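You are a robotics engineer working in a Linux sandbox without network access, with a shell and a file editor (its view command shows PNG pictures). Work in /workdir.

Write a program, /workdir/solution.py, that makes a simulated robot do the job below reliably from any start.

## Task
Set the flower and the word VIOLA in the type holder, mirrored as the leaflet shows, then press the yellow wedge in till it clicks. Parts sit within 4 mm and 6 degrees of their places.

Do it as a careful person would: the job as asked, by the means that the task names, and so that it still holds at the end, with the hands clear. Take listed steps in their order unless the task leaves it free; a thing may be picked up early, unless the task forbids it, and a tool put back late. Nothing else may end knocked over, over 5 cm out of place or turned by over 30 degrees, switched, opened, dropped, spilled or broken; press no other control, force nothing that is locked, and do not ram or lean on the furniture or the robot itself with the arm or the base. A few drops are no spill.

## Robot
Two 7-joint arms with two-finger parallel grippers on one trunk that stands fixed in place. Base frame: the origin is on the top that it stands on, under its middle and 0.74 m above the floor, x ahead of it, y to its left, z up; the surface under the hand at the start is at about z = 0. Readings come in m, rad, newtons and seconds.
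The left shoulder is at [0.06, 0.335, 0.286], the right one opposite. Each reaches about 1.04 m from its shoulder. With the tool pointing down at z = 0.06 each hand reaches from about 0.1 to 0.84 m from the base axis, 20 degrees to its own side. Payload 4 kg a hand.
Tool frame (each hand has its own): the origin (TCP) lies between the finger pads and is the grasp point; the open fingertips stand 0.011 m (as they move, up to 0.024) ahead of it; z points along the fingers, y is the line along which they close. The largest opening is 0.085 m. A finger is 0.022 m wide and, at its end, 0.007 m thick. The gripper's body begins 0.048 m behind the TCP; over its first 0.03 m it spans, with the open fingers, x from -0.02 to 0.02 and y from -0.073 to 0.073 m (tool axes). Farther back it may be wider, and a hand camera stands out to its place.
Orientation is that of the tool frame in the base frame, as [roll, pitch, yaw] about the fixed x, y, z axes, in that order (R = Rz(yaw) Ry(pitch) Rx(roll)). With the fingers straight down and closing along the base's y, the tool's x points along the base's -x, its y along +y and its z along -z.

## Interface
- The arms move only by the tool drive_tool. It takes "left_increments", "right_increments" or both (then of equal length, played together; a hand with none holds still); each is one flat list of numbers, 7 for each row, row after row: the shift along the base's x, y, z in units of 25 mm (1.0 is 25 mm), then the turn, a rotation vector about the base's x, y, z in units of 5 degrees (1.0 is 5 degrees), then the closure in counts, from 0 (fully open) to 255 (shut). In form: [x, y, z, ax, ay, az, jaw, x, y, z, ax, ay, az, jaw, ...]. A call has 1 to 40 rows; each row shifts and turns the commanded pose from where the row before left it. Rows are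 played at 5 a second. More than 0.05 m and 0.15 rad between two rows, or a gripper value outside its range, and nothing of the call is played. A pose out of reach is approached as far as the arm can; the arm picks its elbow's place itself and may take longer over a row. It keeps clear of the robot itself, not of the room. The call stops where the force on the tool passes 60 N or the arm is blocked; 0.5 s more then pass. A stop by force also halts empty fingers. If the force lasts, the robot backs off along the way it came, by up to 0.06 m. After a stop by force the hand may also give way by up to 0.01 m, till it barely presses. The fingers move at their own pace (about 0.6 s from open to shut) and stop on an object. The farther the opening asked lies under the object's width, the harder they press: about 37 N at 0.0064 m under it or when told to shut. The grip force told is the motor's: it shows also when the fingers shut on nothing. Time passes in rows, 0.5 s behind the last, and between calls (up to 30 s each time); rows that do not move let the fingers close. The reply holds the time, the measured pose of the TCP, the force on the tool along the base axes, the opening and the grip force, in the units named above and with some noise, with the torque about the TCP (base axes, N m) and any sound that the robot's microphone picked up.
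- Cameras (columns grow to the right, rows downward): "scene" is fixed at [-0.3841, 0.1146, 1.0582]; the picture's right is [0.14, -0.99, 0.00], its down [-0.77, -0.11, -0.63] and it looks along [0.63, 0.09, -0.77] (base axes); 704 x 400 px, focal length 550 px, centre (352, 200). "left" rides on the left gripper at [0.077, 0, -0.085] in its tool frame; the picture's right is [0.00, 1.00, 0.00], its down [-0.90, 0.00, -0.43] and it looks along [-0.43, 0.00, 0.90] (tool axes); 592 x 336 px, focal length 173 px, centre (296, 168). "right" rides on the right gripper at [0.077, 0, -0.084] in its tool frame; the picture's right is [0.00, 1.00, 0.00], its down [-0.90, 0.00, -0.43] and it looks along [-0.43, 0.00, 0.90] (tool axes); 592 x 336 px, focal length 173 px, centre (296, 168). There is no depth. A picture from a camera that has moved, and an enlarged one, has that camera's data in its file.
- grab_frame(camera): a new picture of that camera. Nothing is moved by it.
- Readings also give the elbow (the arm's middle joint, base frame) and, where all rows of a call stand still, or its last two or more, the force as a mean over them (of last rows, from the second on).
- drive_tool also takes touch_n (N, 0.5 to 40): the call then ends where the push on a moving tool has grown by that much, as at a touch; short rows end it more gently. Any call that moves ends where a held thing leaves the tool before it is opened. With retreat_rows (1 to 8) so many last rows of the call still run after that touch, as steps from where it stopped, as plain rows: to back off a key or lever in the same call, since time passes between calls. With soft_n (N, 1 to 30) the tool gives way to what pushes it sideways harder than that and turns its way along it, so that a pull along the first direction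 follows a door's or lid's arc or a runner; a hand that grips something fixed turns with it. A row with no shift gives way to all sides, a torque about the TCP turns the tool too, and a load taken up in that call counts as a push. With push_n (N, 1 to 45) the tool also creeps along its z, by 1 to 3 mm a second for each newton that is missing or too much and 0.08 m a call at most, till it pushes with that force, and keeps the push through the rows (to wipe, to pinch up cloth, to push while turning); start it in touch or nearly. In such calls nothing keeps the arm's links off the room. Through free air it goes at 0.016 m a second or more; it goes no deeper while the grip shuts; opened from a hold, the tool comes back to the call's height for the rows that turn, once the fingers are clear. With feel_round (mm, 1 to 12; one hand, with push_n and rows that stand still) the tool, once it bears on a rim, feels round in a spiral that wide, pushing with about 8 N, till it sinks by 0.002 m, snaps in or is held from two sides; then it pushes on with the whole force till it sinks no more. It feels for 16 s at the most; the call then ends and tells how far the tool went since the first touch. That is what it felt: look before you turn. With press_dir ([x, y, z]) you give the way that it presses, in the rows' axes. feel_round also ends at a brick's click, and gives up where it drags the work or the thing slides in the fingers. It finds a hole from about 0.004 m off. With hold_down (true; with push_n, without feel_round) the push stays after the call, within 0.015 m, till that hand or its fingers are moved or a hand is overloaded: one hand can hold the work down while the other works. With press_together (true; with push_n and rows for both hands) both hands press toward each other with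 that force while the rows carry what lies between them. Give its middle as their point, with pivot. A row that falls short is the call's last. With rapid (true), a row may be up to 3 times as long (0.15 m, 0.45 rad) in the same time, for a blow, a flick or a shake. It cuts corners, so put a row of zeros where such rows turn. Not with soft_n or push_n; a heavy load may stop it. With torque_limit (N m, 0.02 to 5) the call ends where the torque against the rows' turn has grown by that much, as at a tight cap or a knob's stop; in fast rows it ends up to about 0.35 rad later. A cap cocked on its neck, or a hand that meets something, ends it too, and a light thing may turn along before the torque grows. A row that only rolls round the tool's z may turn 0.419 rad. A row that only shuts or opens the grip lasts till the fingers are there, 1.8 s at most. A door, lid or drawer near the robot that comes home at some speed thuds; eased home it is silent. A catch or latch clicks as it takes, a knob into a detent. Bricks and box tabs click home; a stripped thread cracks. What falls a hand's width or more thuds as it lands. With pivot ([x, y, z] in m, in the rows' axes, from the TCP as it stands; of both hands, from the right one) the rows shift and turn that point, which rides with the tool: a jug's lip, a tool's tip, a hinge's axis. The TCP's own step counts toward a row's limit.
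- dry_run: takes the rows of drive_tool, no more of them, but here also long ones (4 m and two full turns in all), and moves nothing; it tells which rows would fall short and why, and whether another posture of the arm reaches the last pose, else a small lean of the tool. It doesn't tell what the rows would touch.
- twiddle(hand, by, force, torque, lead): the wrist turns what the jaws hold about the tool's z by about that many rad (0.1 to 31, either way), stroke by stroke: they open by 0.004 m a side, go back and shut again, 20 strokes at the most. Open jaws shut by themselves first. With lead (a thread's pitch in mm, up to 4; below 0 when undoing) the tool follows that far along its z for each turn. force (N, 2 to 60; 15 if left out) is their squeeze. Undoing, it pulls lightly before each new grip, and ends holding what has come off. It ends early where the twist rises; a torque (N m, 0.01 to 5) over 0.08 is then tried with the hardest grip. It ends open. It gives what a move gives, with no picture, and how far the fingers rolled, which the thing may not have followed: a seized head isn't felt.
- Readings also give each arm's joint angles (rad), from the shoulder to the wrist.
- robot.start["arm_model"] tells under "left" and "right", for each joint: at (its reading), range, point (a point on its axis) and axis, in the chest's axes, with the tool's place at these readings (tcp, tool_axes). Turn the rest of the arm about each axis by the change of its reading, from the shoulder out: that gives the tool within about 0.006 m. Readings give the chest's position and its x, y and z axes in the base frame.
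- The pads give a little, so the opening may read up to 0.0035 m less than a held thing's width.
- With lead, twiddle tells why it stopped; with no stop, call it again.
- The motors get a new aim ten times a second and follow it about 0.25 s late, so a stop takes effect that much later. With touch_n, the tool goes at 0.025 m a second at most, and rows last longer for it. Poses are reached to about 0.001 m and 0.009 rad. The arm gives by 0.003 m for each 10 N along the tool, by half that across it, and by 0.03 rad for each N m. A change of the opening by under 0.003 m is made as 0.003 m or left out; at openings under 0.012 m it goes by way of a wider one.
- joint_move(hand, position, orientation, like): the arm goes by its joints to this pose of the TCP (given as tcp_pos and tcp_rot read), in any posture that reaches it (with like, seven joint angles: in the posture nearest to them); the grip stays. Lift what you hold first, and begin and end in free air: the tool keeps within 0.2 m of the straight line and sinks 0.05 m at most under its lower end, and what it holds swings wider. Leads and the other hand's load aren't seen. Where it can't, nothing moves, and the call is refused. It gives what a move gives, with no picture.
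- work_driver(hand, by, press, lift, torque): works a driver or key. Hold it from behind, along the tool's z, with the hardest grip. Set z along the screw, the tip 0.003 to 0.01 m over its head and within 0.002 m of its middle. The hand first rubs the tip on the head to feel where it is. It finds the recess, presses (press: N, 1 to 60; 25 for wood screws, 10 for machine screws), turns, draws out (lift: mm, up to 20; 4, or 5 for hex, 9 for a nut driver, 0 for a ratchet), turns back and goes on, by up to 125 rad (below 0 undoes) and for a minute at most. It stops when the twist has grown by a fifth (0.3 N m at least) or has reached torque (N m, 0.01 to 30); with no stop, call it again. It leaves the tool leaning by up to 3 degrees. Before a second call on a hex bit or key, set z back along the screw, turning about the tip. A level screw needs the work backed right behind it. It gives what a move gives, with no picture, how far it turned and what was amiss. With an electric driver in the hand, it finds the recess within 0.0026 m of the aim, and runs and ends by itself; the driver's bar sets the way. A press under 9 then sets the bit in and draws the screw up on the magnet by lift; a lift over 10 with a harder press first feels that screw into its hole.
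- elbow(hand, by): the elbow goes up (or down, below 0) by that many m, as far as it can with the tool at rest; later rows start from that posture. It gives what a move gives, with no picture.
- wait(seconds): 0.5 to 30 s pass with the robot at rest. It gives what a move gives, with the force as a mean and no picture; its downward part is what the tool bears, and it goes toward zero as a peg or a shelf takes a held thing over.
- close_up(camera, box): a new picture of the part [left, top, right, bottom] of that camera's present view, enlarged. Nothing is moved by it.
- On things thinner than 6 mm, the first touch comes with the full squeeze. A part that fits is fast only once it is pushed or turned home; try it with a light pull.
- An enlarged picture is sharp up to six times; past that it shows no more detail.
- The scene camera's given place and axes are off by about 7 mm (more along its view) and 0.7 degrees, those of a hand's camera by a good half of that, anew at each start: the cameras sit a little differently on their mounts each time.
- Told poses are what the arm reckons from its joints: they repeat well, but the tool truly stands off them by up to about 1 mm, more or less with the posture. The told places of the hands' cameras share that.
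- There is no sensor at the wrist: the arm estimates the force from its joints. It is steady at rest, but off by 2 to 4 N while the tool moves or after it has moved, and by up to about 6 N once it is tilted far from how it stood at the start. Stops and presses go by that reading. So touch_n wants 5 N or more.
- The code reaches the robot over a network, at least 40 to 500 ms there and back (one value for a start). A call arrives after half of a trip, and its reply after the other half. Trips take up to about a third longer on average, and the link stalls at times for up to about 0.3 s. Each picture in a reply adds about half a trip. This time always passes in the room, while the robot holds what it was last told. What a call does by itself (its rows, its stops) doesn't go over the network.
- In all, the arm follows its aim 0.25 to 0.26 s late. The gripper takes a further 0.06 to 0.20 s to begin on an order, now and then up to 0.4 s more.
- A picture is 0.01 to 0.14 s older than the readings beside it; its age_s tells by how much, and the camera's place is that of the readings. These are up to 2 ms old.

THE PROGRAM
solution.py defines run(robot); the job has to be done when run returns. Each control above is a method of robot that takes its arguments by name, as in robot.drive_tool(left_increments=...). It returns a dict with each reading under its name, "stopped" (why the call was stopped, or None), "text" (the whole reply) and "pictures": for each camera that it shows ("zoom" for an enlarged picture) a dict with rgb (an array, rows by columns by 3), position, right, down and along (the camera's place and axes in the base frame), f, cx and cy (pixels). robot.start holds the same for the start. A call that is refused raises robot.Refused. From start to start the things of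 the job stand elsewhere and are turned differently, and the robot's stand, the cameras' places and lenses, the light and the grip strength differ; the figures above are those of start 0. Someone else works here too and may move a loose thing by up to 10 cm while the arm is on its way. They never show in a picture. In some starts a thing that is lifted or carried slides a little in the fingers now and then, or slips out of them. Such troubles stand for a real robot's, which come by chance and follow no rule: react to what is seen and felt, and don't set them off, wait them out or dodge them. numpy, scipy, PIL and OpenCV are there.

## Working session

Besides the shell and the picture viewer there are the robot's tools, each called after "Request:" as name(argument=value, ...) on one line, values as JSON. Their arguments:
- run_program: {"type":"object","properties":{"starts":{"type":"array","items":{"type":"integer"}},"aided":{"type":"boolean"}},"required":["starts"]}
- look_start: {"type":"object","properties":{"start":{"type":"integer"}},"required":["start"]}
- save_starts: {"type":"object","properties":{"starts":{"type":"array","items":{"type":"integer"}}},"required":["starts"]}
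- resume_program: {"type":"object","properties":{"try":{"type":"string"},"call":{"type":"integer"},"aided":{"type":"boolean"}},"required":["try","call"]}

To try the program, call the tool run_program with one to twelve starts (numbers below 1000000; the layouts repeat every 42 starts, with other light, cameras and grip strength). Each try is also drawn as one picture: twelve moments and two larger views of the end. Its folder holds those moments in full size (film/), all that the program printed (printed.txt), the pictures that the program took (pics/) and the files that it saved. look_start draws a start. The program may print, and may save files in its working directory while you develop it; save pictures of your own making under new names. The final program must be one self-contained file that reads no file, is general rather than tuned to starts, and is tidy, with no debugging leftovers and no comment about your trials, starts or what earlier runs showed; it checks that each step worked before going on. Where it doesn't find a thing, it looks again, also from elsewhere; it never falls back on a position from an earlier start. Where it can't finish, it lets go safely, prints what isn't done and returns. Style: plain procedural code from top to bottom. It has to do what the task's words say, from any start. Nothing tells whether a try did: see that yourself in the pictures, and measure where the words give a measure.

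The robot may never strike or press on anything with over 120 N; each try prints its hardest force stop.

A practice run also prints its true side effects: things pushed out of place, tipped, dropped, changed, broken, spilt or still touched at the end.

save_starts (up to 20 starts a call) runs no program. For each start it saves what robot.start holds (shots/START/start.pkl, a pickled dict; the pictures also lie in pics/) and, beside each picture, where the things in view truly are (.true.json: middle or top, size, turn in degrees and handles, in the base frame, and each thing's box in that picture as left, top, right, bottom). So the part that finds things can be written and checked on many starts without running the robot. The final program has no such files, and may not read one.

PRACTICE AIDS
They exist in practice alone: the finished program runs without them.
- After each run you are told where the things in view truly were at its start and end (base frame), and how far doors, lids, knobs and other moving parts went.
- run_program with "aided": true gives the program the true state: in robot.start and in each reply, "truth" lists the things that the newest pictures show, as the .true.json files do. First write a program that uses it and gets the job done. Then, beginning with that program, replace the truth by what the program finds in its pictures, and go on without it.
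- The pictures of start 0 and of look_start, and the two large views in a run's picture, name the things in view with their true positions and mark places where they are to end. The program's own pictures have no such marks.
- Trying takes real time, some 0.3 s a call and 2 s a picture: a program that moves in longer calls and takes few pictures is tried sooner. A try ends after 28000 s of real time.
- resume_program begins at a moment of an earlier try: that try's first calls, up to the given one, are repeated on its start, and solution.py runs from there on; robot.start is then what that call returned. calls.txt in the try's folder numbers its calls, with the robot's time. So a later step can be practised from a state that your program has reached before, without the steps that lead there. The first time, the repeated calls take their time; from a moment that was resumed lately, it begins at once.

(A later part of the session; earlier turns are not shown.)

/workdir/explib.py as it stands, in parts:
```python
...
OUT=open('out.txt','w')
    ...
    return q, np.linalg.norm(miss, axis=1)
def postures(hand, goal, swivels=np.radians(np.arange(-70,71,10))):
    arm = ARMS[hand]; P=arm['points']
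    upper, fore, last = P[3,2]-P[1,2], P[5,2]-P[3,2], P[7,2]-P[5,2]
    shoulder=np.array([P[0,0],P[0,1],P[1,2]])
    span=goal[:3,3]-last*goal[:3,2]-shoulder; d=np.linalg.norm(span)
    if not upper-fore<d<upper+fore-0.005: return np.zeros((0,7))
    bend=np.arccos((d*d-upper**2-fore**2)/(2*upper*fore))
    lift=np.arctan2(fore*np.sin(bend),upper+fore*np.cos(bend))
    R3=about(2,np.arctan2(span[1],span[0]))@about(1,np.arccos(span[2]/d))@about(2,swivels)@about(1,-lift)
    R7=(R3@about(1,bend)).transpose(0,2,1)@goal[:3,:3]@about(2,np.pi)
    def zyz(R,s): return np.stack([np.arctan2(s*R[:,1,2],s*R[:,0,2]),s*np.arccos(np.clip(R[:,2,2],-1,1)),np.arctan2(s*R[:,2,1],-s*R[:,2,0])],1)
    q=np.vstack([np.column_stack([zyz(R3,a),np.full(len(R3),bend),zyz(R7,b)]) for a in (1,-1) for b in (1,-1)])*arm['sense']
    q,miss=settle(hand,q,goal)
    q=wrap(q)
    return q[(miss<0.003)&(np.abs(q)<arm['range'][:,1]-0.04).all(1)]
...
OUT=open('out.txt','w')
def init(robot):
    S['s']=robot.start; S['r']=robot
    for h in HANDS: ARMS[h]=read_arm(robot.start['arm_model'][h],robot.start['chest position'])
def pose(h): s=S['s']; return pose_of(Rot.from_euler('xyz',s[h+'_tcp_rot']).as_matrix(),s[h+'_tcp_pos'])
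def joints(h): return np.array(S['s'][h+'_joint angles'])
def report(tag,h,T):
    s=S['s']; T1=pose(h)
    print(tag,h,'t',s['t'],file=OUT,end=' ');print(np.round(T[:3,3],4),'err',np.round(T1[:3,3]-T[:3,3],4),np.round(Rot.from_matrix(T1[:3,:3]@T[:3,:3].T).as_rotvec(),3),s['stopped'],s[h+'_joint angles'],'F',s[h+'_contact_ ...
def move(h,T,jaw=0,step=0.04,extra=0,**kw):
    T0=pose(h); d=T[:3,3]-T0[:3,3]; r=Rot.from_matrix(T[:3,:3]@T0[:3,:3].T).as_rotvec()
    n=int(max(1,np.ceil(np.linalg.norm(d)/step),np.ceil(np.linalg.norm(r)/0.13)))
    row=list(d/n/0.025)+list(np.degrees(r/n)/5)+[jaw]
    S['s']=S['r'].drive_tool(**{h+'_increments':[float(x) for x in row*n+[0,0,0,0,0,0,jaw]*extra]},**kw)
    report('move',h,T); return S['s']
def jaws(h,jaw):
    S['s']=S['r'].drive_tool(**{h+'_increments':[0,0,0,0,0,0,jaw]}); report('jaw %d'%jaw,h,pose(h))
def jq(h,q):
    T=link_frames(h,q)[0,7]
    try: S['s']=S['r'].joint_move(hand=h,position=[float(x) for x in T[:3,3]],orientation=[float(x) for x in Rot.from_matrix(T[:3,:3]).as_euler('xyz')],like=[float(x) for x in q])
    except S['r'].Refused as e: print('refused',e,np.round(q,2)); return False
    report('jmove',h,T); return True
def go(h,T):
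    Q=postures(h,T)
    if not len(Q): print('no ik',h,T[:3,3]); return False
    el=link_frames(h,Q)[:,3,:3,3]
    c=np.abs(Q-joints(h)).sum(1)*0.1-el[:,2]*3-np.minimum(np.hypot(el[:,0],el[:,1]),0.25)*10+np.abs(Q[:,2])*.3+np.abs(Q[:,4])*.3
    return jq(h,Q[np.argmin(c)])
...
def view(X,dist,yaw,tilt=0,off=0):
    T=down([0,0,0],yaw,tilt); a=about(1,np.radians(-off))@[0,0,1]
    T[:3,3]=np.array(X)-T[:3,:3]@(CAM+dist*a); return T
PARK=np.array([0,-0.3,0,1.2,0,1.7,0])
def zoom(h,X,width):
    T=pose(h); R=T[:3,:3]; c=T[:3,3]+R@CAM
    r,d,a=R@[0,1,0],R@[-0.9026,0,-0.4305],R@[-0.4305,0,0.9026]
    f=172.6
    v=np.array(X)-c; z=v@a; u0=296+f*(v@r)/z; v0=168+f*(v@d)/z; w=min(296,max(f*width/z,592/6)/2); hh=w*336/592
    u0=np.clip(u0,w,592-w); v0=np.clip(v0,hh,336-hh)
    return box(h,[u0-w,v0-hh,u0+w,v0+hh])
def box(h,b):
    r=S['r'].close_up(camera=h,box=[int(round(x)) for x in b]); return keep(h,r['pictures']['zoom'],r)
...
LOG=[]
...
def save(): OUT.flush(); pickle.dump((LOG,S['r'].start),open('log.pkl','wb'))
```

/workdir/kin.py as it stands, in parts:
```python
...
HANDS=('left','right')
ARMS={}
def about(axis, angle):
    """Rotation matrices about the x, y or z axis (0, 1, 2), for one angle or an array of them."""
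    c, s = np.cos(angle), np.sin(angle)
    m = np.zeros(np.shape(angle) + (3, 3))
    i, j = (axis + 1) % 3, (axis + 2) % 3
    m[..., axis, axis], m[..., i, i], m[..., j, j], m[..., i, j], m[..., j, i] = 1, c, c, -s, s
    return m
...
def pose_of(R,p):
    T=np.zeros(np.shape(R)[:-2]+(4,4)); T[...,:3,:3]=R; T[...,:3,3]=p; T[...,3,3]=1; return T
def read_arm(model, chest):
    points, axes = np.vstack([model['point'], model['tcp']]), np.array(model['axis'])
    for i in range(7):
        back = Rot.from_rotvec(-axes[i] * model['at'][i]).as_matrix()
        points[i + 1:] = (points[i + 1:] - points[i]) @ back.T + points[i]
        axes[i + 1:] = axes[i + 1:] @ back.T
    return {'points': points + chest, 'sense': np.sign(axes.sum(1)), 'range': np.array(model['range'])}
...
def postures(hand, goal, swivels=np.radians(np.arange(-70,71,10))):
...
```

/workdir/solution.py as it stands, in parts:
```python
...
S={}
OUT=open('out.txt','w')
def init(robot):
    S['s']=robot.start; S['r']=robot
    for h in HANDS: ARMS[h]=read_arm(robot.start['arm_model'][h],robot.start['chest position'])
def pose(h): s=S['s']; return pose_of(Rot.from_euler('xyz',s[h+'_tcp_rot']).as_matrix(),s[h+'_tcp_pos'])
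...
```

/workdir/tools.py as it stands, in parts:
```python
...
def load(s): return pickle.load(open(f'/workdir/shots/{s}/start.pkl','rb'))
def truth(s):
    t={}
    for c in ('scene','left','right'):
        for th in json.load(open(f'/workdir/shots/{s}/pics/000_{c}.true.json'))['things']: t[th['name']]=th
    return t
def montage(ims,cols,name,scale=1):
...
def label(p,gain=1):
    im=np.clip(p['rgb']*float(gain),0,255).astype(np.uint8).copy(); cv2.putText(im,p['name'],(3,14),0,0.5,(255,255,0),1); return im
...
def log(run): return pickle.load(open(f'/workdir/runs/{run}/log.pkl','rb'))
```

View /workdir/tmp/m1.png

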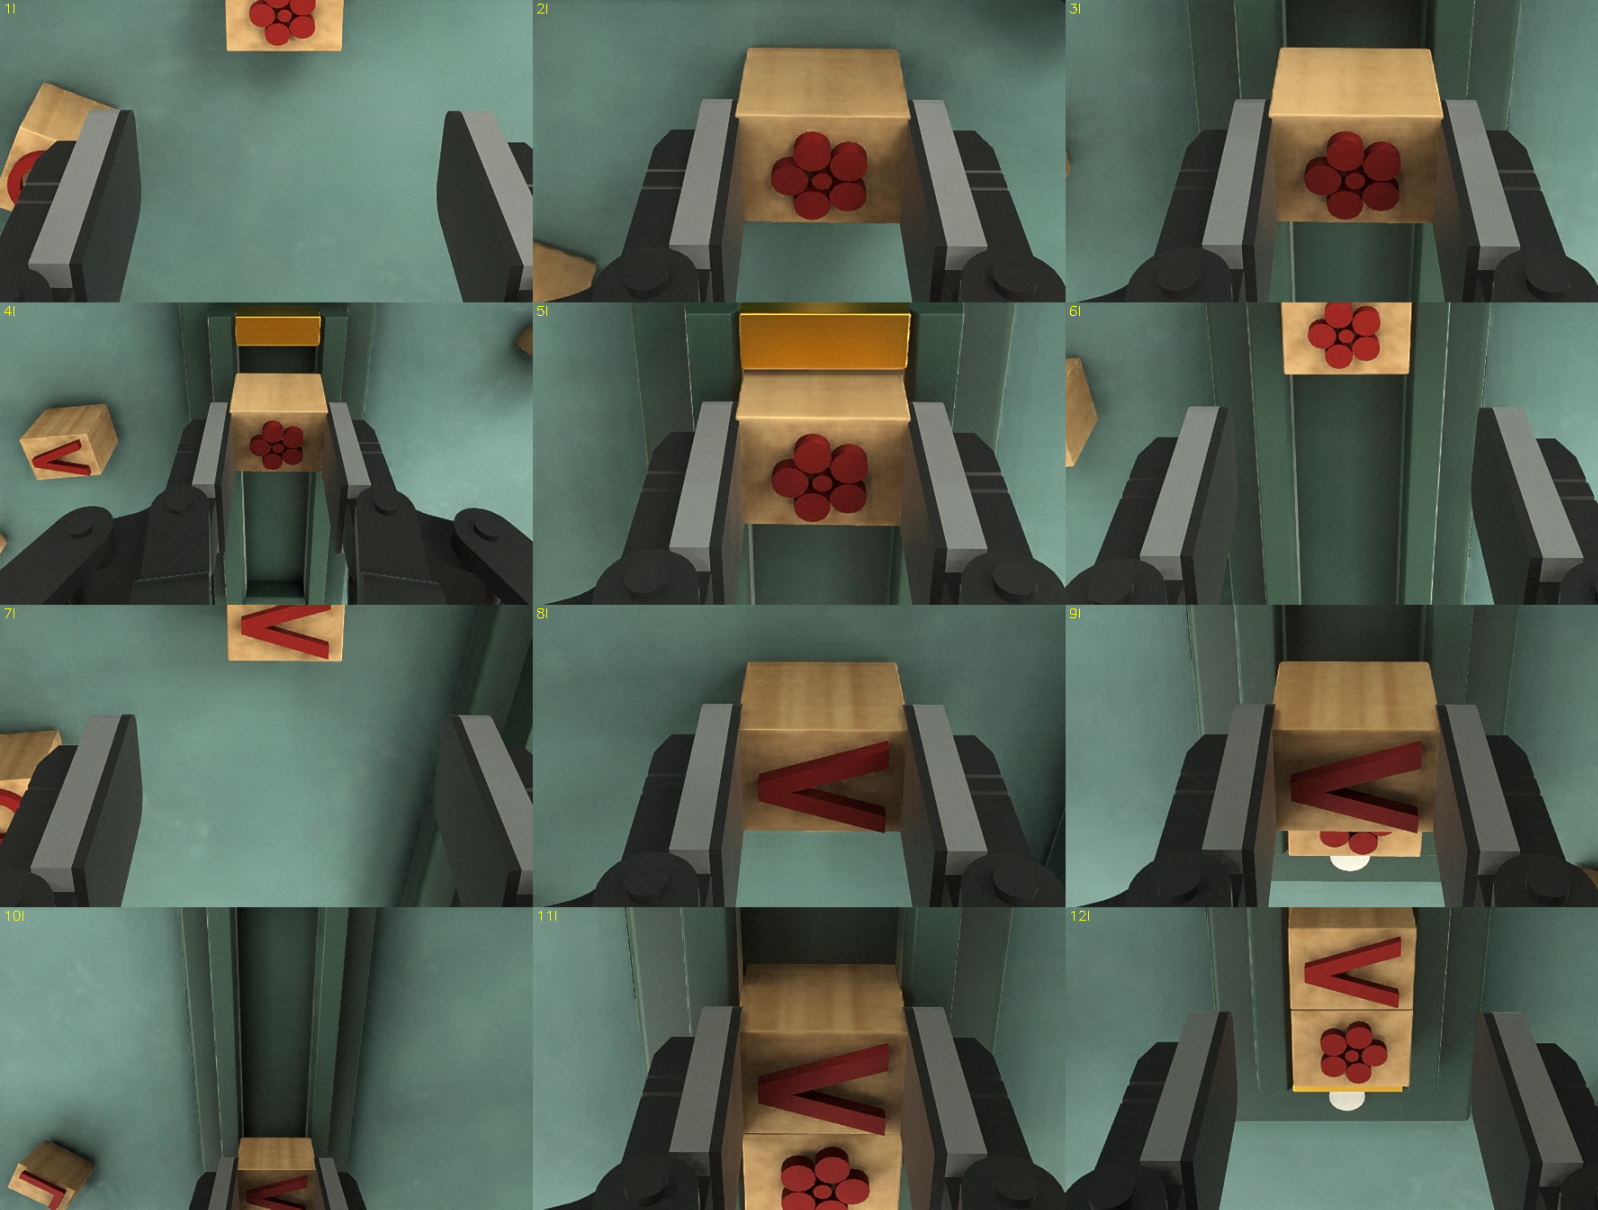

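```bash
cd /workdir && sed -n '1,/== i/p' runs/010_start19/out.txt | cut -c1-260 | sed 's/\["right joints.*//' ; python - <<'E'
from tools import *
L,st=log('010_start19'); L0,_=log('010_start0')
montage([label(p,1.2) for p in L[7:9]+L[-2:]+L0[-2:]],3,'tmp/m1.png',0.9)
E
```

```text
jmove left t 7.8 [0.3415 0.3287 0.618 ] err [-0.0004 -0.0004 -0.0005] [ 0.    -0.001  0.002] None [-0.026, -0.302, -0.014, 1.203, -0.009, 1.698, 0.007] F [0.6, -1.4, 3.1] 0.0851 0.1 []
== flower
jaw 100 right t 9.2 [ 0.4774 -0.26    0.3205] err [0. 0. 0.] [0. 0. 0.] None [-0.606, 0.586, -1.33, 1.464, 0.569, 1.527, 2.435] F [0.0, 0.0, -0.1] 0.0518 0.0 
move right t 15.2 [ 0.1231 -0.134   0.0385] err [ 0.0442 -0.0129  0.0351] [-0.004  0.005  0.192] None [0.129, 0.937, -1.504, 2.529, 1.211, 1.028, -0.7] F [0.5, -0.1, 0.8] 0.0525 0.0 ['right hand out of reach, approached as far as the arm can: row 22 (row 22: j
jaw 255 right t 16.4 [ 0.1673 -0.1473  0.0735] err [0. 0. 0.] [0. 0. 0.] None [0.129, 0.934, -1.501, 2.531, 1.211, 1.025, -0.709] F [0.1, -0.3, 0.8] 0.0 21.2 
move right t 17.6 [ 0.1231 -0.134   0.1   ] err [-0.0003  0.0002  0.0003] [-0.002 -0.002  0.005] None [0.267, 0.796, -1.555, 2.512, 1.056, 0.965, -0.962] F [1.1, 0.1, -0.4] 0.0 21.0 
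jmove right t 22.3 [ 0.2339 -0.0279  0.1   ] err [-0.     -0.0003 -0.0003] [-0.004 -0.002  0.001] None [0.75, 0.459, -0.393, 2.114, 0.302, 0.621, 0.375] F [-1.9, -2.2, -0.1] 0.0 21.5 []
move right t 23.1 [ 0.2339 -0.0279  0.075 ] err [-0.0002  0.0006  0.    ] [0.002 0.004 0.001] None [0.771, 0.517, -0.361, 2.138, 0.337, 0.541, 0.347] F [-0.3, 0.1, 1.8] 0.0 21.3 
move right t 26.3 [ 0.2339 -0.0279  0.044 ] err [-0.0003 -0.0008  0.0001] [0.002 0.004 0.001] None [0.817, 0.586, -0.302, 2.166, 0.389, 0.438, 0.304] F [0.1, 0.2, 3.2] 0.0 21.2 
move right t 27.1 [ 0.2336 -0.0287  0.0448] err [0.0001 0.0001 0.0005] [-0.002 -0.004 -0.007] None [0.833, 0.583, -0.291, 2.164, 0.389, 0.443, 0.288] F [-0.5, -0.3, 2.2] 0.0 20.8 
move right t 28.9 [ 0.2327 -0.0228  0.0448] err [ 0.     -0.0004 -0.0008] [-0.005 -0.002  0.002] None [0.843, 0.592, -0.293, 2.15, 0.391, 0.45, 0.284] F [0.9, -1.8, 1.2] 0.0 21.3 
jaw 130 right t 30.7 [ 0.2324 -0.0228  0.0463] err [0. 0. 0.] [0. 0. 0.] None [0.831, 0.588, -0.305, 2.15, 0.386, 0.456, 0.297] F [0.2, -2.2, 4.6] 0.0403 0.1 
move right t 32.2 [ 0.2339 -0.0279  0.1   ] err [ 0.0003 -0.0002 -0.0016] [0.002 0.001 0.   ] None [0.742, 0.463, -0.398, 2.115, 0.305, 0.616, 0.375] F [-0.9, -0.1, -0.5] 0.0419 0.0 
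== v
jmove right t 33.9 [0.1859 0.0675 0.1   ] err [-0.0001 -0.0004 -0.0006] [-0.004  0.001 -0.001] None [1.03, 0.564, -0.328, 1.894, 0.26, 0.73, 0.136] F [0.2, -0.8, 1.4] 0.0419 0.0 []
jaw 100 right t 35.0 [0.1858 0.0673 0.1004] err [0. 0. 0.] [0. 0. 0.] None [1.028, 0.56, -0.33, 1.894, 0.258, 0.73, 0.136] F [0.9, -0.8, 0.4] 0.0525 0.0 
move right t 36.5 [0.1859 0.0675 0.0385] err [-0.0008 -0.0002  0.0025] [ 0.006 -0.007  0.   ] None [1.082, 0.672, -0.264, 1.951, 0.325, 0.552, 0.073] F [-0.5, -2.4, 7.7] 0.0538 0.7 
jaw 255 right t 38.0 [0.1862 0.0674 0.0378] err [0. 0. 0.] [0. 0. 0.] None [1.077, 0.681, -0.267, 1.948, 0.325, 0.552, 0.08] F [-0.4, -0.1, 2.0] 0.0282 25.9 
move right t 39.2 [0.1859 0.0675 0.1   ] err [-0.0005  0.0001  0.001 ] [ 0.004 -0.003  0.003] None [1.028, 0.557, -0.333, 1.899, 0.265, 0.724, 0.129] F [1.0, 0.1, -0.1] 0.0282 26.1 
jmove right t 47.3 [ 0.2374 -0.0497  0.1   ] err [0.0002 0.0002 0.0001] [ 0.    -0.001  0.002] None [1.038, 0.394, 0.047, 2.176, -0.035, 0.572, -2.377] F [-1.3, 0.1, -0.1] 0.0282 25.5 []
move right t 48.1 [ 0.2374 -0.0497  0.075 ] err [-0.0005 -0.0004 -0.0008] [-0.     0.002  0.002] None [1.035, 0.459, 0.044, 2.204, -0.044, 0.482, -2.368] F [0.1, -0.3, 2.8] 0.0282 25.6 
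move right t 51.0 [ 0.2374 -0.0497  0.044 ] err [-0.0003 -0.0002  0.0094] [ 0.    -0.001  0.002] stopped in row 10 (right hand): the force on the tool changed by as much as was asked; the commanded pose now lies on the row's line, as far along as the tool got 
move right t 51.8 [ 0.2371 -0.0499  0.0541] err [0.0002 0.0001 0.0002] [-0.     0.002 -0.007] None [1.035, 0.513, 0.044, 2.22, -0.056, 0.41, -2.365] F [0.7, -0.3, 0.9] 0.0282 26.0 
move right t 53.6 [ 0.2362 -0.044   0.0541] err [-0.0002 -0.      0.0002] [ 0.    -0.     0.002] None [1.049, 0.518, 0.045, 2.208, -0.056, 0.417, -2.37] F [1.7, -0.6, 0.9] 0.0282 26.2 
jaw 130 right t 55.0 [ 0.236  -0.044   0.0542] err [0. 0. 0.] [0. 0. 0.] None [1.047, 0.518, 0.045, 2.208, -0.056, 0.417, -2.37] F [1.1, -0.8, 1.1] 0.0419 0.0 
move right t 56.0 [ 0.2374 -0.0497  0.1   ] err [0.0001 0.0003 0.0003] [ 0.002 -0.     0.002] None [1.052, 0.393, 0.065, 2.178, -0.045, 0.571, -2.367] F [0.8, 0.7, -0.3] 0.0419 0.0 
== i
```

View /workdir/tmp/m1.png

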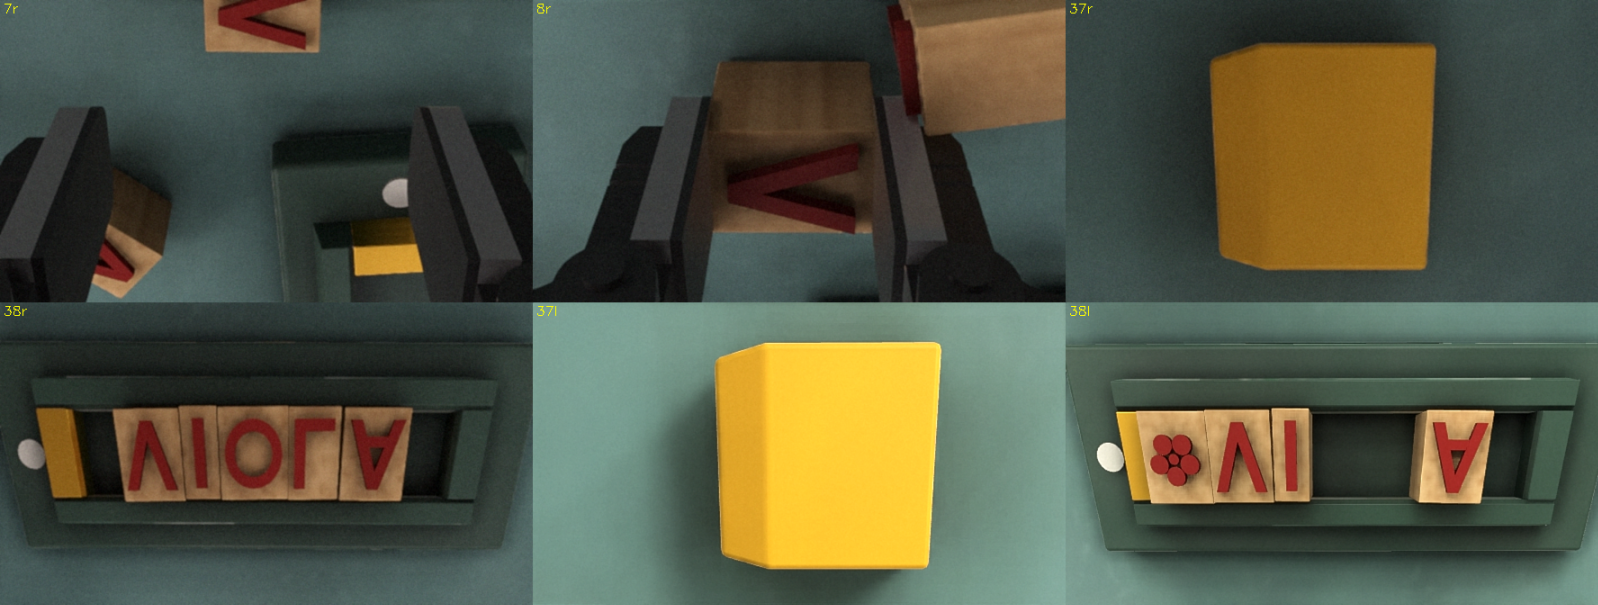

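```bash
cd /workdir && cat > t1.py <<'E'
from tools import *
from kin import *
def down(p,yaw=0,tilt=0): return pose_of(about(2,np.radians(yaw))@about(1,np.radians(tilt))@np.diag([-1,1,-1.]),p)
sw=np.radians(np.arange(-90,91,15))
for s in range(32):
    st=load(s); T=truth(s)
    for h in HANDS: ARMS[h]=read_arm(st['arm_model'][h],st['chest position'])
    out=[]
    def ok(p,yaw): return ''.join(h[0].upper() for h in HANDS if any(len(postures(h,down(p,yaw+f),sw)) for f in (0,180))) or '-'
    if 'type holder' in T:
        H=T['type holder']; u=about(2,np.radians(H['yaw']))[:,0]
        out.append('H(%.2f,%.2f,%4d) '%(*H['centre'][:2],H['yaw'])+'/'.join(ok(np.r_[H['centre'][:2],0.052]+u*x,H['yaw']) for x in (0.055,0,-0.06)))
    for k in ('flower block','letter v block','letter i block','letter o block','letter l block','letter a block','yellow wedge'):
        out.append(ok(np.r_[T[k]['centre'][:2],0.036],T[k]['yaw']).ljust(2)+('*' if np.hypot(*T[k]['centre'][:2])<0.13 else ' ') if k in T else '?  ')
    P=np.array([t['centre'][:2] for k,t in T.items() if 'block' in k or 'wedge' in k]); d=np.linalg.norm(P[:,None]-P,axis=2)+np.eye(len(P))
    print('%2d'%s,out[0].ljust(30),' '.join(out[1:]),'mind %.3f'%d.min(),len(P))
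E
python t1.py
```

```text
 0 H(0.31,0.23,-132) LR/LR/LR     LR  LR  LR  LR  R   LR  L   mind 0.067 9
 1 H(0.29,0.13,  37) LR/LR/LR     L   R   L   LR  R   R   -   mind 0.053 9
 2 H(0.15,-0.06, -92) LR/LR/LR    LR  LR  L   L   L   LR  L   mind 0.082 8
 3 H(0.14,0.04, -89) LR/LR/LR     R   LR  LR  LR  LR  LR  LR  mind 0.060 9
 4 H(0.19,0.11, -96) LR/LR/R      R   L   LR  R   LR  LR  LR* mind 0.071 9
 5 H(0.32,-0.16,-180) LR/LR/LR    LR  R   LR  LR  LR  LR  L   mind 0.050 9
 6 H(0.27,0.22,-134) R/LR/LR      LR  LR  LR  L   LR  LR  R   mind 0.047 9
 7 H(0.22,0.42,  51) L/-/R        LR  LR  LR  LR  LR  LR  R   mind 0.062 9
 8 H(0.28,-0.11, 137) LR/LR/LR    LR  LR* ?   LR  L   LR  ?   mind 0.064 6
 9 H(0.18,-0.00, -78) LR/LR/LR    LR  LR* LR  LR* LR  L * R   mind 0.051 9
10 H(0.09,0.14, -10) R/R/R        R   R   L   LR  LR  LR  R   mind 0.045 9
11 H(0.19,0.18, -90) LR/R/R       LR  -   LR  LR  LR  LR* R   mind 0.056 9
12 H(0.21,0.15, -94) LR/R/R       R   LR  R   LR  R   LR* LR  mind 0.064 9
13 H(0.19,0.08, -90) LR/LR/R      LR  LR  LR* R   LR  LR  R   mind 0.088 8
14 H(0.32,0.13, 135) LR/LR/LR     LR  LR  LR  LR  LR  LR  R   mind 0.061 9
15 H(0.23,0.15,-100) LR/LR/R      R   LR  LR  LR  R   LR  LR  mind 0.051 9
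16 H(0.27,-0.19,-172) L/LR/LR     R   LR  L   L   LR  LR  LR  mind 0.096 7
17 H(0.19,-0.04,  88) LR/LR/LR    LR  LR  LR  LR  LR  R * LR  mind 0.073 9
18 H(0.38,-0.08,-172) LR/LR/LR    LR  LR  LR  LR  LR  LR* LR  mind 0.059 9
19 H(0.24,-0.08,  99) LR/LR/LR    L   LR  LR  LR  LR  LR  LR  mind 0.048 9
20 H(0.17,-0.18, -95) L/L/LR      LR  LR  ?   LR  L   LR  LR  mind 0.049 7
21 H(0.26,-0.14, -93) LR/LR/LR    LR  R   LR  LR  LR  LR  LR  mind 0.054 8
22 H(0.29,0.08, -64) LR/LR/LR     LR  LR  L   LR  LR  LR  R   mind 0.063 9
23 H(0.28,-0.12,  94) LR/LR/LR    L   LR  LR  LR* R   L   LR  mind 0.052 8
24 H(0.31,0.28,-129) LR/LR/LR     R   -   LR  LR  L   R   LR  mind 0.052 9
25 H(0.18,0.00, 174) LR/LR/LR     L   LR  LR  LR  LR  L   LR  mind 0.055 9
26 H(0.22,-0.06, -94) LR/LR/LR    LR  LR  L   LR* LR  LR  LR  mind 0.051 8
27 H(0.34,0.27,-146) LR/LR/LR     R   R   LR  R   LR  LR  R   mind 0.063 9
28 H(0.20,0.15, -98) LR/R/R       LR  LR  LR  -   R   LR* R   mind 0.052 8
29 H(0.28,0.50, -24) L/L/L        LR  LR  LR  R   LR  LR* -   mind 0.055 9
30 H(0.17,-0.13,-106) L/L/LR      LR  LR  LR  L   LR  L   LR  mind 0.046 9
31 H(0.22,0.02,-108) LR/LR/LR     LR  LR  LR  LR  LR  LR  LR  mind 0.067 9
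```

```bash
cd /workdir && sed -i 's/swivels=np.radians(np.arange(-70,71,10))/swivels=np.radians(np.arange(-90,91,10))/; s/if not l.startswith((/if "joints allow" not in l and not l.startswith((/' explib.py && cp explib.py solution.py; cat >> solution.py <<'E'
W={'flower':.022,'v':.021,'i':.012,'o':.023,'l':.017,'a':.022}
TT={}
def tz(h):
    p=zoom(h,pose(h)[:3,3]+pose(h)[:3,2]*0.02,0.07); TT.update({t['name']:t for t in p['state']['truth']})
def tip(p,yaw,tilt=0):
    T=down(p,yaw,tilt); T[:3,3]-=0.0235*T[:3,2]; return T
def best(h,p,yaw):
    c=[min([np.abs(q-joints(h)).sum() for q in postures(h,down(p,yaw+f))]+[99]) for f in (0,180)]; return 180*int(np.argmin(c))
Z=np.array([0,0,1.])
def fresh(h,name):
    zoom(h,TT[name]['centre'],0.09); TT.update({t['name']:t for t in LOG[-1]['state']['truth']}); t=TT[name]
    return np.r_[t['centre'][:2],0],t['yaw'],about(2,np.radians(t['yaw']))[:,0]
def run(robot):
    init(robot)
    TT.update({t['name']:t for t in robot.start['truth']})
    H=TT['type holder']; hy=H['yaw']; u=about(2,np.radians(hy))[:,0]; hc=np.r_[H['centre'][:2],0]
    h='right'; o='left'
    try:
        jq(o,PARK); box(h,[160,182,432,336])
        edge=0.0667
        for n,(k,w) in enumerate(W.items()):
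            name='flower block' if k=='flower' else f'letter {k} block'; t=TT[name]; b=np.r_[t['centre'][:2],0]
            off=w/2-0.012; flip=best(h,b+0.04*Z,t['yaw'])
            print('==',k,file=OUT)
            go(h,tip(b+0.07*Z,t['yaw']+flip)); jaws(h,145); b,y,ub=fresh(h,name); g=b+ub*off
            move(h,tip(g+0.045*Z,y+flip),145); move(h,tip(g+0.0125*Z,y+flip),145,step=0.02); jaws(h,255); tz(h)
            move(h,tip(g+0.07*Z,y+flip),255)
            p=hc+u*(edge-w/2+off-0.003)
            go(h,tip(p+0.07*Z,hy+flip)); move(h,tip(p+0.055*Z,hy+flip),255); tz(h)
            move(h,tip(p+0.025*Z,hy+flip),255,step=0.003,touch_n=6)
            q=pose(h)[:3,3]+[0,0,0.0007]; move(h,down(q,hy+flip),255)
            move(h,down(q+u*0.006,hy+flip),255,step=0.001,touch_n=5)
            jaws(h,145); move(h,tip(p+0.07*Z,hy+flip),145)
            edge-=w
        print('== wedge',file=OUT)
        name='yellow wedge'; t=TT[name]; b=np.r_[t['centre'][:2],0]
        go(h,tip(b+0.09*Z,t['yaw']+180,50)); b,y,ub=fresh(h,name); g=b+ub*0.003
        move(h,tip(g+0.04*Z,y+180,50),145); move(h,tip(g+0.0108*Z,y+180,50),145,step=0.01,touch_n=8); jaws(h,255); tz(h)
        move(h,tip(g+0.08*Z,y+180,50),255)
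        st=np.r_[TT['letter i block']['centre'][:2],0]; st=np.r_[[t for t in robot.start['truth'] if t['name']=='letter o block'][0]['centre'][:2],0]
        sy=np.degrees(np.arctan2(st[1]+0.33,st[0]-0.06))
        go(h,tip(st+0.08*Z,sy,-40)); move(h,tip(st+0.03*Z,sy,-40),255); tz(h)
        move(h,tip(st+0.005*Z,sy,-40),255,step=0.002,touch_n=5); tz(h); T=pose(h); jaws(h,145); tz(h); T[2,3]+=0.06; move(h,T,145)
        go(h,tip(st+0.08*Z,sy)); b,y,ub=fresh(h,name); print(TT[name],sy,file=OUT); y=sy; ub=about(2,np.radians(y))[:,0]
        g=b-ub*0.004
        move(h,tip(g+0.045*Z,y),145); move(h,tip(g+0.019*Z,y),145,step=0.02); jaws(h,255); tz(h); move(h,tip(g+0.07*Z,y),255)
        p=hc+u*(-0.0587-0.004)
        go(h,tip(p+0.08*Z,hy)); move(h,tip(p+0.062*Z,hy),255); tz(h)
        move(h,tip(p+0.03*Z,hy),255,step=0.002,touch_n=6); tz(h); print(TT[name],file=OUT)
        jaws(h,145); move(h,tip(p+0.08*Z,hy),145); tz(h); print(TT[name],file=OUT); jaws(h,255)
        move(h,tip(p+0.062*Z,hy),255)
        for f in (6,12,20,30,40):
            move(h,tip(p+0.035*Z,hy),255,step=0.002,touch_n=f); tz(h); print(f,TT[name],file=OUT); move(h,tip(p+0.058*Z,hy),255)
        move(h,tip(p+0.1*Z,hy),255); jaws(h,0)
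        go(h,view(hc,0.2,hy+90,0)); zoom(h,hc,0.22)
        go(h,view(hc-0.04*u,0.2,hy+90,-30)); zoom(h,hc-0.04*u+0.03*Z,0.12)
    finally: save()
E
```

```text
(no output)
```

Request:
run_program(starts=[31], aided=true)

```text
start 31: the program ran to its end; ended at 276 s after 148 calls; force stops 0; side effects: none; picture: runs/011_start31/film.png
truly, at the start (base frame, m): type holder middle [0.223, 0.022, 0.014], turned -108.0 degrees; flower block middle [0.306, 0.246, 0.013], turned -91.0 degrees; letter v block middle [0.293, 0.18, 0.013], turned -106.0 degrees; letter i block middle [0.37, 0.202, 0.013], turned 86.0 degrees; letter o block middle [0.45, 0.279, 0.013], turned 139.0 degrees; letter l block middle [0.325, -0.069, 0.013], turned 153.0 degrees; letter a block middle [0.398, 0.031, 0.013], turned -22.0 degrees; yellow wedge middle [0.309, -0.216, 0.008], turned 17.0 degrees; leaflet middle [0.583, -0.047, 0.133], turned -93.0 degrees; letter f block middle [0.228, -0.13, 0.013], turned -96.0 degrees; letter t block middle [0.228, 0.29, 0.013], turned -86.0 degrees
truly, at the end (base frame, m): type holder middle [0.223, 0.022, 0.014], turned -108.0 degrees; flower block middle [0.205, -0.031, 0.029], turned -108.0 degrees; letter v block middle [0.212, -0.011, 0.029], turned -108.0 degrees; letter i block middle [0.217, 0.005, 0.029], turned -108.0 degrees; letter o block middle [0.223, 0.021, 0.029], turned -108.0 degrees; letter l block middle [0.229, 0.04, 0.029], turned -108.0 degrees; letter a block middle [0.235, 0.059, 0.029], turned -108.0 degrees; yellow wedge middle [0.309, -0.216, 0.008], turned 17.0 degrees; letter f block middle [0.228, -0.13, 0.013], turned -96.0 degrees; letter t block middle [0.228,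 0.29, 0.013], turned -86.0 degrees; leaflet middle [0.583, -0.047, 0.133], turned -93.0 degrees
no ik right [0.45   0.279  0.0935]
no ik right [ 0.29178456 -0.22126329  0.10510551]
no ik right [0.45   0.279  0.1035]
```

```bash
cd /workdir && grep -n "" runs/011_start31/calls.txt | sed -n 100,116p | tr '\n' ';'; grep -B3 -A3 "== wedge" runs/011_start31/out.txt | cut -c1-100
python - <<'E'
s=open('/workdir/solution.py').read()
a=s.index("        jq(o,PARK)"); b=s.index("        print('== wedge'")
s=s[:a]+s[b:]
s=s.replace("""    TT.update({t['name']:t for t in robot.start['truth']})
""","""    TT.update({'type holder':dict(centre=[0.223,0.022,0.014],yaw=-108),'yellow wedge':dict(centre=[0.309,-0.216,0.008],yaw=17)})
""")
s=s.replace("""        go(h,tip(b+0.09*Z,t['yaw']+180,50))""","""        st=np.array([0.39,-0.12,0])
        go(h,tip(b+0.08*Z,t['yaw'])); move(h,tip(b+0.004*Z,t['yaw']),145); jaws(h,255); move(h,tip(b+0.08*Z,t['yaw']),255)
        go(h,tip(st+0.08*Z,90)); move(h,tip(st+0.02*Z,90),255); move(h,tip(st,90),255,step=0.003,touch_n=6); jaws(h,145); move(h,tip(st+0.08*Z,90),145); b,y,ub=fresh(h,name); t=TT[name]
        go(h,tip(b+0.09*Z,t['yaw']+180,50))""")
a=s.index("        st=np.r_[TT["); b=s.index("        go(h,tip(st+0.08*Z,sy,-40))")
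s=s[:a]+"        sy=270\n"+s[b:]
s=s.replace("def init(robot):\n    S['s']=robot.start; S['r']=robot\n    for h in HANDS: ARMS[h]=read_arm(robot.start['arm_model'][h],robot.start['chest position'])","def init(robot):\n    S['s']=robot.wait(seconds=0.5); S['r']=robot; m=pickle.load(open('/workdir/shots/31/start.pkl','rb')) if 'arm_model' not in robot.start else robot.start\n    for h in HANDS: ARMS[h]=read_arm(m['arm_model'][h],m['chest position'])")
open('/workdir/solution.py','w').write(s)
E
```

```text
100:100 185.9 s drive_tool;101:101 187.4 s drive_tool;102:102 187.8 s close_up;103:103 189.1 s drive_tool;104:104 195.8 s joint_move;105:105 197.2 s drive_tool;106:106 197.6 s close_up;107:107 201.2 s drive_tool;108:108 201.7 s close_up;109:109 203.4 s drive_tool;110:110 203.8 s close_up;111:111 205.2 s drive_tool;112:112 205.6 s close_up;113:113 209.4 s drive_tool;114:114 210.7 s drive_tool;115:115 212.2 s drive_tool;116:116 212.6 s close_up;move right t 179.8 [0.2346 0.0583 0.0534] err [0.0005 0.001  0.0008] [ 0.     0.002 -0.001] stopped 
jaw 145 right t 181.1 [0.2356 0.0588 0.0537] err [0. 0. 0.] [0. 0. 0.] None [0.956, 0.663, -0.272, 1
move right t 182.3 [0.2364 0.0632 0.0935] err [-0.0005 -0.0002  0.0005] [ 0.002  0.001 -0.001] None 
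== wedge
move right t 184.9 [ 0.2947 -0.2204  0.0551] err [-0.0334  0.1642  0.0217] [-0.361  0.375  0.517] No
move right t 185.9 [ 0.2947 -0.2204  0.0259] err [-0.0333  0.1641  0.0508] [-0.364  0.375  0.518] No
jaw 255 right t 187.4 [ 0.2614 -0.0563  0.0767] err [0. 0. 0.] [0. 0. 0.] None [1.517, 0.443, 0.548,
```

Request:
resume_program(try="011_start31", call=97, aided=true)

```text
start 31: the program ran to its end; ended at 323 s after 64 calls; force stops 0; side effects: none; picture: runs/012_start31/film.png
truly, at the start (base frame, m): type holder middle [0.223, 0.022, 0.014], turned -108.0 degrees; flower block middle [0.306, 0.246, 0.013], turned -91.0 degrees; letter v block middle [0.293, 0.18, 0.013], turned -106.0 degrees; letter i block middle [0.37, 0.202, 0.013], turned 86.0 degrees; letter o block middle [0.45, 0.279, 0.013], turned 139.0 degrees; letter l block middle [0.325, -0.069, 0.013], turned 153.0 degrees; letter a block middle [0.398, 0.031, 0.013], turned -22.0 degrees; yellow wedge middle [0.309, -0.216, 0.008], turned 17.0 degrees; leaflet middle [0.583, -0.047, 0.133], turned -93.0 degrees; letter f block middle [0.228, -0.13, 0.013], turned -96.0 degrees; letter t block middle [0.228, 0.29, 0.013], turned -86.0 degrees
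truly, at the end (base frame, m): type holder middle [0.223, 0.022, 0.014], turned -108.0 degrees; flower block middle [0.205, -0.031, 0.029], turned -108.0 degrees; letter v block middle [0.212, -0.011, 0.029], turned -108.0 degrees; letter i block middle [0.217, 0.005, 0.029], turned -108.0 degrees; letter o block middle [0.223, 0.021, 0.029], turned -108.0 degrees; letter l block middle [0.229, 0.04, 0.029], turned -108.0 degrees; letter a block middle [0.235, 0.059, 0.029], turned -108.0 degrees; yellow wedge middle [0.241, 0.079, 0.031], turned 72.0 degrees; letter f block middle [0.228, -0.13, 0.013], turned -96.0 degrees; letter t block middle [0.228, 0.29, 0.013], turned -86.0 degrees; leaflet middle [0.583, -0.047, 0.133], turned -93.0 degrees
```

```bash
cd /workdir && ls -t runs | head -1; sed -n 95,99p runs/011_start31/calls.txt; cat runs/$(ls -t runs | head -1)/out.txt | sed 's/stopped in row \([0-9]*\).*got/STOP \1/; s/\[[-0-9., ]*\] F/F/' | cut -c1-300
```

```text
012_start31
95 179.8 s drive_tool
96 181.1 s drive_tool
97 182.3 s drive_tool
98 182.6 s close_up
99 184.9 s drive_tool
== wedge
jmove right t 192.7 [ 0.309  -0.216   0.1035] err [ 0.0004  0.0005 -0.0001] [-0.003 -0.001 -0.002] None F [0.8, -1.2, 0.0] 0.0367 0.0 []
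move right t 194.0 [ 0.309  -0.216   0.0275] err [-0.0007 -0.0007  0.    ] [ 0.004  0.002 -0.   ] None F [-0.7, 0.2, 0.6] 0.0367 0.0 []
jaw 255 right t 195.3 [ 0.3084 -0.2165  0.0279] err [0. 0. 0.] [0. 0. 0.] None F [-0.3, 0.1, 0.9] 0.0281 38.9 []
move right t 196.5 [ 0.309  -0.216   0.1035] err [-0.0002  0.0006 -0.0001] [ 0.003  0.003 -0.002] None F [0.8, -0.6, -0.6] 0.0281 38.6 []
jmove right t 211.3 [ 0.39   -0.12    0.1035] err [-0.0003  0.0003 -0.0002] [-0.002  0.     0.004] None F [-0.2, -2.2, 1.0] 0.0281 38.5 []
move right t 212.6 [ 0.39   -0.12    0.0435] err [ 0.0005 -0.0001  0.    ] [-0.    -0.002 -0.005] None F [0.7, -0.4, -0.6] 0.0281 39.2 []
move right t 214.9 [ 0.39   -0.12    0.0235] err [-0.0002 -0.0006  0.0044] [-0.    -0.002 -0.005] STOP 7"]
jaw 145 right t 216.2 [ 0.3898 -0.1206  0.0278] err [0. 0. 0.] [0. 0. 0.] None F [1.5, -0.8, 1.5] 0.0367 0.0 []
move right t 217.4 [ 0.39   -0.12    0.1035] err [0.     0.0008 0.0003] [ 0.002 -0.006 -0.005] None F [0.3, 0.8, 1.2] 0.0367 0.0 []
jmove right t 233.3 [ 0.39   -0.138   0.1051] err [-0.0005  0.0001 -0.0001] [ 0.003  0.002 -0.001] None F [0.7, 0.6, 3.0] 0.0367 0.1 []
move right t 235.2 [ 0.39   -0.135   0.0551] err [ 0.0004 -0.0001 -0.0004] [-0.004 -0.002  0.   ] None F [-0.7, 0.2, 1.8] 0.0367 0.1 []
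move right t 237.2 [ 0.39   -0.135   0.0259] err [0.0003 0.0002 0.0008] [ 0.002  0.001 -0.001] None F [-0.1, -0.9, 3.8] 0.0367 0.0 []
jaw 255 right t 238.4 [ 0.3902 -0.1349  0.0267] err [0. 0. 0.] [0. 0. 0.] None F [-0.2, -0.9, 3.8] 0.0281 39.2 []
move right t 240.2 [ 0.39   -0.135   0.0951] err [-0.0001 -0.0006 -0.    ] [-0.002 -0.001  0.004] None F [2.0, -0.6, 0.9] 0.0281 39.2 []
jmove right t 249.6 [ 0.39   -0.1049  0.098 ] err [ 0.     -0.0001 -0.    ] [ 0. -0.  0.] None F [1.8, -0.8, 1.4] 0.0281 39.0 []
move right t 250.9 [ 0.39   -0.1049  0.048 ] err [ 0.0005  0.0004 -0.0001] [-0.002 -0.     0.001] None F [2.5, -1.3, 2.2] 0.0281 38.5 []
move right t 254.8 [ 0.39   -0.1049  0.023 ] err [-0.0004 -0.0001  0.0072] [ 0.  0. -0.] STOP 12"]
jaw 145 right t 256.6 [ 0.3896 -0.105   0.0301] err [0. 0. 0.] [0. 0. 0.] None F [-0.1, -0.5, 3.1] 0.0367 0.1 []
move right t 258.3 [ 0.3896 -0.105   0.0902] err [0.0002 0.     0.0003] [0.002 0.    0.   ] None F [0.8, -1.5, 0.9] 0.0367 0.1 []
jmove right t 261.3 [ 0.39   -0.12    0.1035] err [-0.0003 -0.0005  0.    ] [-0.002  0.002  0.   ] None F [1.1, -0.3, 0.7] 0.0367 0.0 []
{'name': 'yellow wedge', 'centre': [0.39, -0.122, 0.015], 'size': [0.016, 0.028, 0.03], 'yaw': 90.0, 'tilt': 0, 'foot_top_z': [0.0, 0.03]} 270
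move right t 263.0 [ 0.39   -0.118   0.0685] err [0.0003 0.0002 0.0001] [-0.002  0.002  0.   ] None F [0.5, -1.1, 0.7] 0.0367 0.1 []
move right t 264.4 [ 0.39   -0.118   0.0425] err [-0.0004  0.0004 -0.0004] [ 0.002 -0.004  0.   ] None F [-0.2, -1.3, 1.2] 0.0367 0.2 []
jaw 255 right t 265.9 [ 0.39   -0.1174  0.0425] err [0. 0. 0.] [0. 0. 0.] None F [-0.4, -1.4, 1.2] 0.0281 39.3 []
move right t 267.7 [ 0.39   -0.118   0.0935] err [ 0.0003 -0.0004  0.0007] [ 0.    -0.002  0.   ] None F [-0.4, -2.9, 1.8] 0.0281 39.0 []
jmove right t 271.9 [0.2424 0.0816 0.1035] err [-0.0001 -0.0005 -0.0001] [-0.003  0.     0.   ] None F [0.0, -0.6, 0.7] 0.0281 38.4 []
move right t 273.0 [0.2424 0.0816 0.0855] err [0.0003 0.0009 0.0004] [ 0.     0.002 -0.001] None F [1.5, -0.1, -0.6] 0.0281 39.0 []
move right t 277.7 [0.2424 0.0816 0.0535] err [-0.0001  0.0006  0.0062] [ 0.006 -0.006  0.001] STOP 17"]
{'name': 'yellow wedge', 'centre': [0.241, 0.078, 0.032], 'size': [0.016, 0.028, 0.03], 'yaw': 72.0, 'tilt': 1, 'foot_top_z': [0.017, 0.048]}
jaw 145 right t 279.7 [0.2424 0.0808 0.0598] err [0. 0. 0.] [0. 0. 0.] None F [2.7, 0.8, 0.1] 0.0367 0.1 []
move right t 281.0 [0.2424 0.0816 0.1035] err [-0.0001 -0.      0.0005] [-0.007  0.002  0.001] None F [0.9, 0.1, -0.6] 0.0367 0.1 []
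{'name': 'yellow wedge', 'centre': [0.241, 0.079, 0.032], 'size': [0.016, 0.028, 0.03], 'yaw': 72.0, 'tilt': 0, 'foot_top_z': [0.017, 0.047]}
jaw 255 right t 283.1 [0.2423 0.0816 0.1033] err [0. 0. 0.] [0. 0. 0.] None F [0.9, 0.0, -0.6] 0.0 31.6 []
move right t 284.1 [0.2424 0.0816 0.0855] err [ 0.0001 -0.0001  0.0002] [ 0.005 -0.     0.   ] None F [1.1, 1.4, 1.7] 0.0 31.8 []
move right t 287.0 [0.2424 0.0816 0.0585] err [0.     0.0003 0.0125] [-0.002 -0.005  0.001] STOP 10"]
6 {'name': 'yellow wedge', 'centre': [0.241, 0.079, 0.032], 'size': [0.016, 0.028, 0.03], 'yaw': 72.0, 'tilt': 0, 'foot_top_z': [0.017, 0.047]}
move right t 288.6 [0.2424 0.0816 0.0815] err [ 0.0002 -0.0005  0.    ] [0.002 0.006 0.   ] None F [-0.1, -2.9, 0.7] 0.0 30.7 []
move right t 291.5 [0.2424 0.0816 0.0585] err [ 0.0002 -0.0001  0.0122] [0.    0.007 0.001] STOP 10"]
12 {'name': 'yellow wedge', 'centre': [0.241, 0.079, 0.032], 'size': [0.016, 0.028, 0.03], 'yaw': 72.0, 'tilt': 0, 'foot_top_z': [0.017, 0.047]}
move right t 293.3 [0.2424 0.0816 0.0815] err [-0.0005 -0.001   0.    ] [-0.004 -0.005 -0.009] None F [0.9, -1.0, 1.3] 0.0 31.2 []
move right t 296.8 [0.2424 0.0816 0.0585] err [-0.0003 -0.0004  0.0112] [ 0.001 -0.001 -0.001] STOP 12"]
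20 {'name': 'yellow wedge', 'centre': [0.241, 0.079, 0.031], 'size': [0.016, 0.028, 0.03], 'yaw': 72.0, 'tilt': 0, 'foot_top_z': [0.016, 0.046]}
move right t 298.3 [0.2424 0.0816 0.0815] err [0.0002 0.001  0.0007] [ 0.003 -0.001 -0.001] None F [2.6, -1.3, 0.3] 0.0 31.5 []
move right t 301.6 [0.2424 0.0816 0.0585] err [0.0001 0.0003 0.011 ] [ 0.    -0.002  0.001] None F [-2.7, -5.3, 25.3] 0.0 29.2 []
30 {'name': 'yellow wedge', 'centre': [0.241, 0.079, 0.031], 'size': [0.016, 0.028, 0.03], 'yaw': 72.0, 'tilt': 0, 'foot_top_z': [0.016, 0.046]}
move right t 303.3 [0.2424 0.0816 0.0815] err [-0.0002 -0.0013 -0.0118] [ 0.001 -0.001 -0.001] None F [0.9, 0.2, 0.5] 0.0 28.7 []
move right t 305.4 [0.2424 0.0816 0.0585] err [-0.0002 -0.0011  0.011 ] [-0.006  0.     0.   ] None F [-2.2, -8.6, 23.5] 0.0 28.8 []
40 {'name': 'yellow wedge', 'centre': [0.241, 0.079, 0.031], 'size': [0.016, 0.028, 0.03], 'yaw': 72.0, 'tilt': 0, 'foot_top_z': [0.016, 0.046]}
move right t 307.0 [0.2424 0.0816 0.0815] err [ 0.0007  0.0021 -0.0119] [0.    0.    0.001] None F [-0.3, -0.4, 0.5] 0.0 28.8 []
move right t 308.3 [0.2424 0.0816 0.1235] err [-0.0009 -0.0007  0.0007] [ 0.002 -0.     0.   ] None F [0.8, -0.2, 1.8] 0.0 31.3 []
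jaw 0 right t 310.1 [0.2415 0.081  0.1238] err [0. 0. 0.] [0. 0. 0.] None F [0.8, -0.1, 2.0] 0.0853 0.1 []
jmove right t 316.9 [ 0.2962 -0.0018  0.115 ] err [-0.      0.0005 -0.0003] [-0.001  0.002  0.001] None F [1.1, -0.9, 0.5] 0.0853 0.0 []
jmove right t 322.3 [0.2441 0.0572 0.1381] err [0.0001 0.0003 0.    ] [-0.006 -0.002 -0.001] None F [-0.5, -1.6, 1.8] 0.0853 0.1 []
```

```bash
cd /workdir && grep -i "sound\|click" runs/012_start31/out.txt | cut -c1-700; sed -n 33,44p runs/012_start31/out.txt | cut -c130-700;  python - <<'E'
from tools import *
L,st=log('012_start31')
montage([label(p,1.2) for p in [L[i] for i in (1,2,4,5,6,7,8,9,10,13,-2,-1)]],3,'tmp/m1.png',0.9)
E
```

```text
017, 0.047]}
 [0.9, 0.0, -0.6] 0.0 31.6 []
 0.25, 0.737, -0.119] F [1.1, 1.4, 1.7] 0.0 31.8 []
orce on the tool changed by as much as was asked; the commanded pose now lies on the row's line, as far along as the tool got [0.972, 0.663, -0.272, 1.808, 0.265, 0.707, -0.134] F [0.8, -0.1, 3.9] 0.0 29.0 ["stopped in row 10 (right hand): the force on the tool changed by as much as was asked; the commanded pose now lies on the row's line, as far along as the tool got"]
0.017, 0.047]}
48, 0.733, -0.113] F [-0.1, -2.9, 0.7] 0.0 30.7 []
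orce on the tool changed by as much as was asked; the commanded pose now lies on the row's line, as far along as the tool got [0.956, 0.665, -0.281, 1.805, 0.257, 0.71, -0.12] F [0.8, -0.6, 2.3] 0.0 28.9 ["stopped in row 10 (right hand): the force on the tool changed by as much as was asked; the commanded pose now lies on the row's line, as far along as the tool got"]
[0.017, 0.047]}
 0.255, 0.733, -0.136] F [0.9, -1.0, 1.3] 0.0 31.2 []
e force on the tool changed by as much as was asked; the commanded pose now lies on the row's line, as far along as the tool got [0.965, 0.663, -0.276, 1.812, 0.264, 0.7, -0.131] F [0.7, -0.8, 1.4] 0.0 28.4 ['heard: snap', "stopped in row 12 (right hand): the force on the tool changed by as much as was asked; the commanded pose now lies on the row's line, as far along as the tool got"]
[0.016, 0.046]}
55, 0.731, -0.124] F [2.6, -1.3, 0.3] 0.0 31.5 []
```

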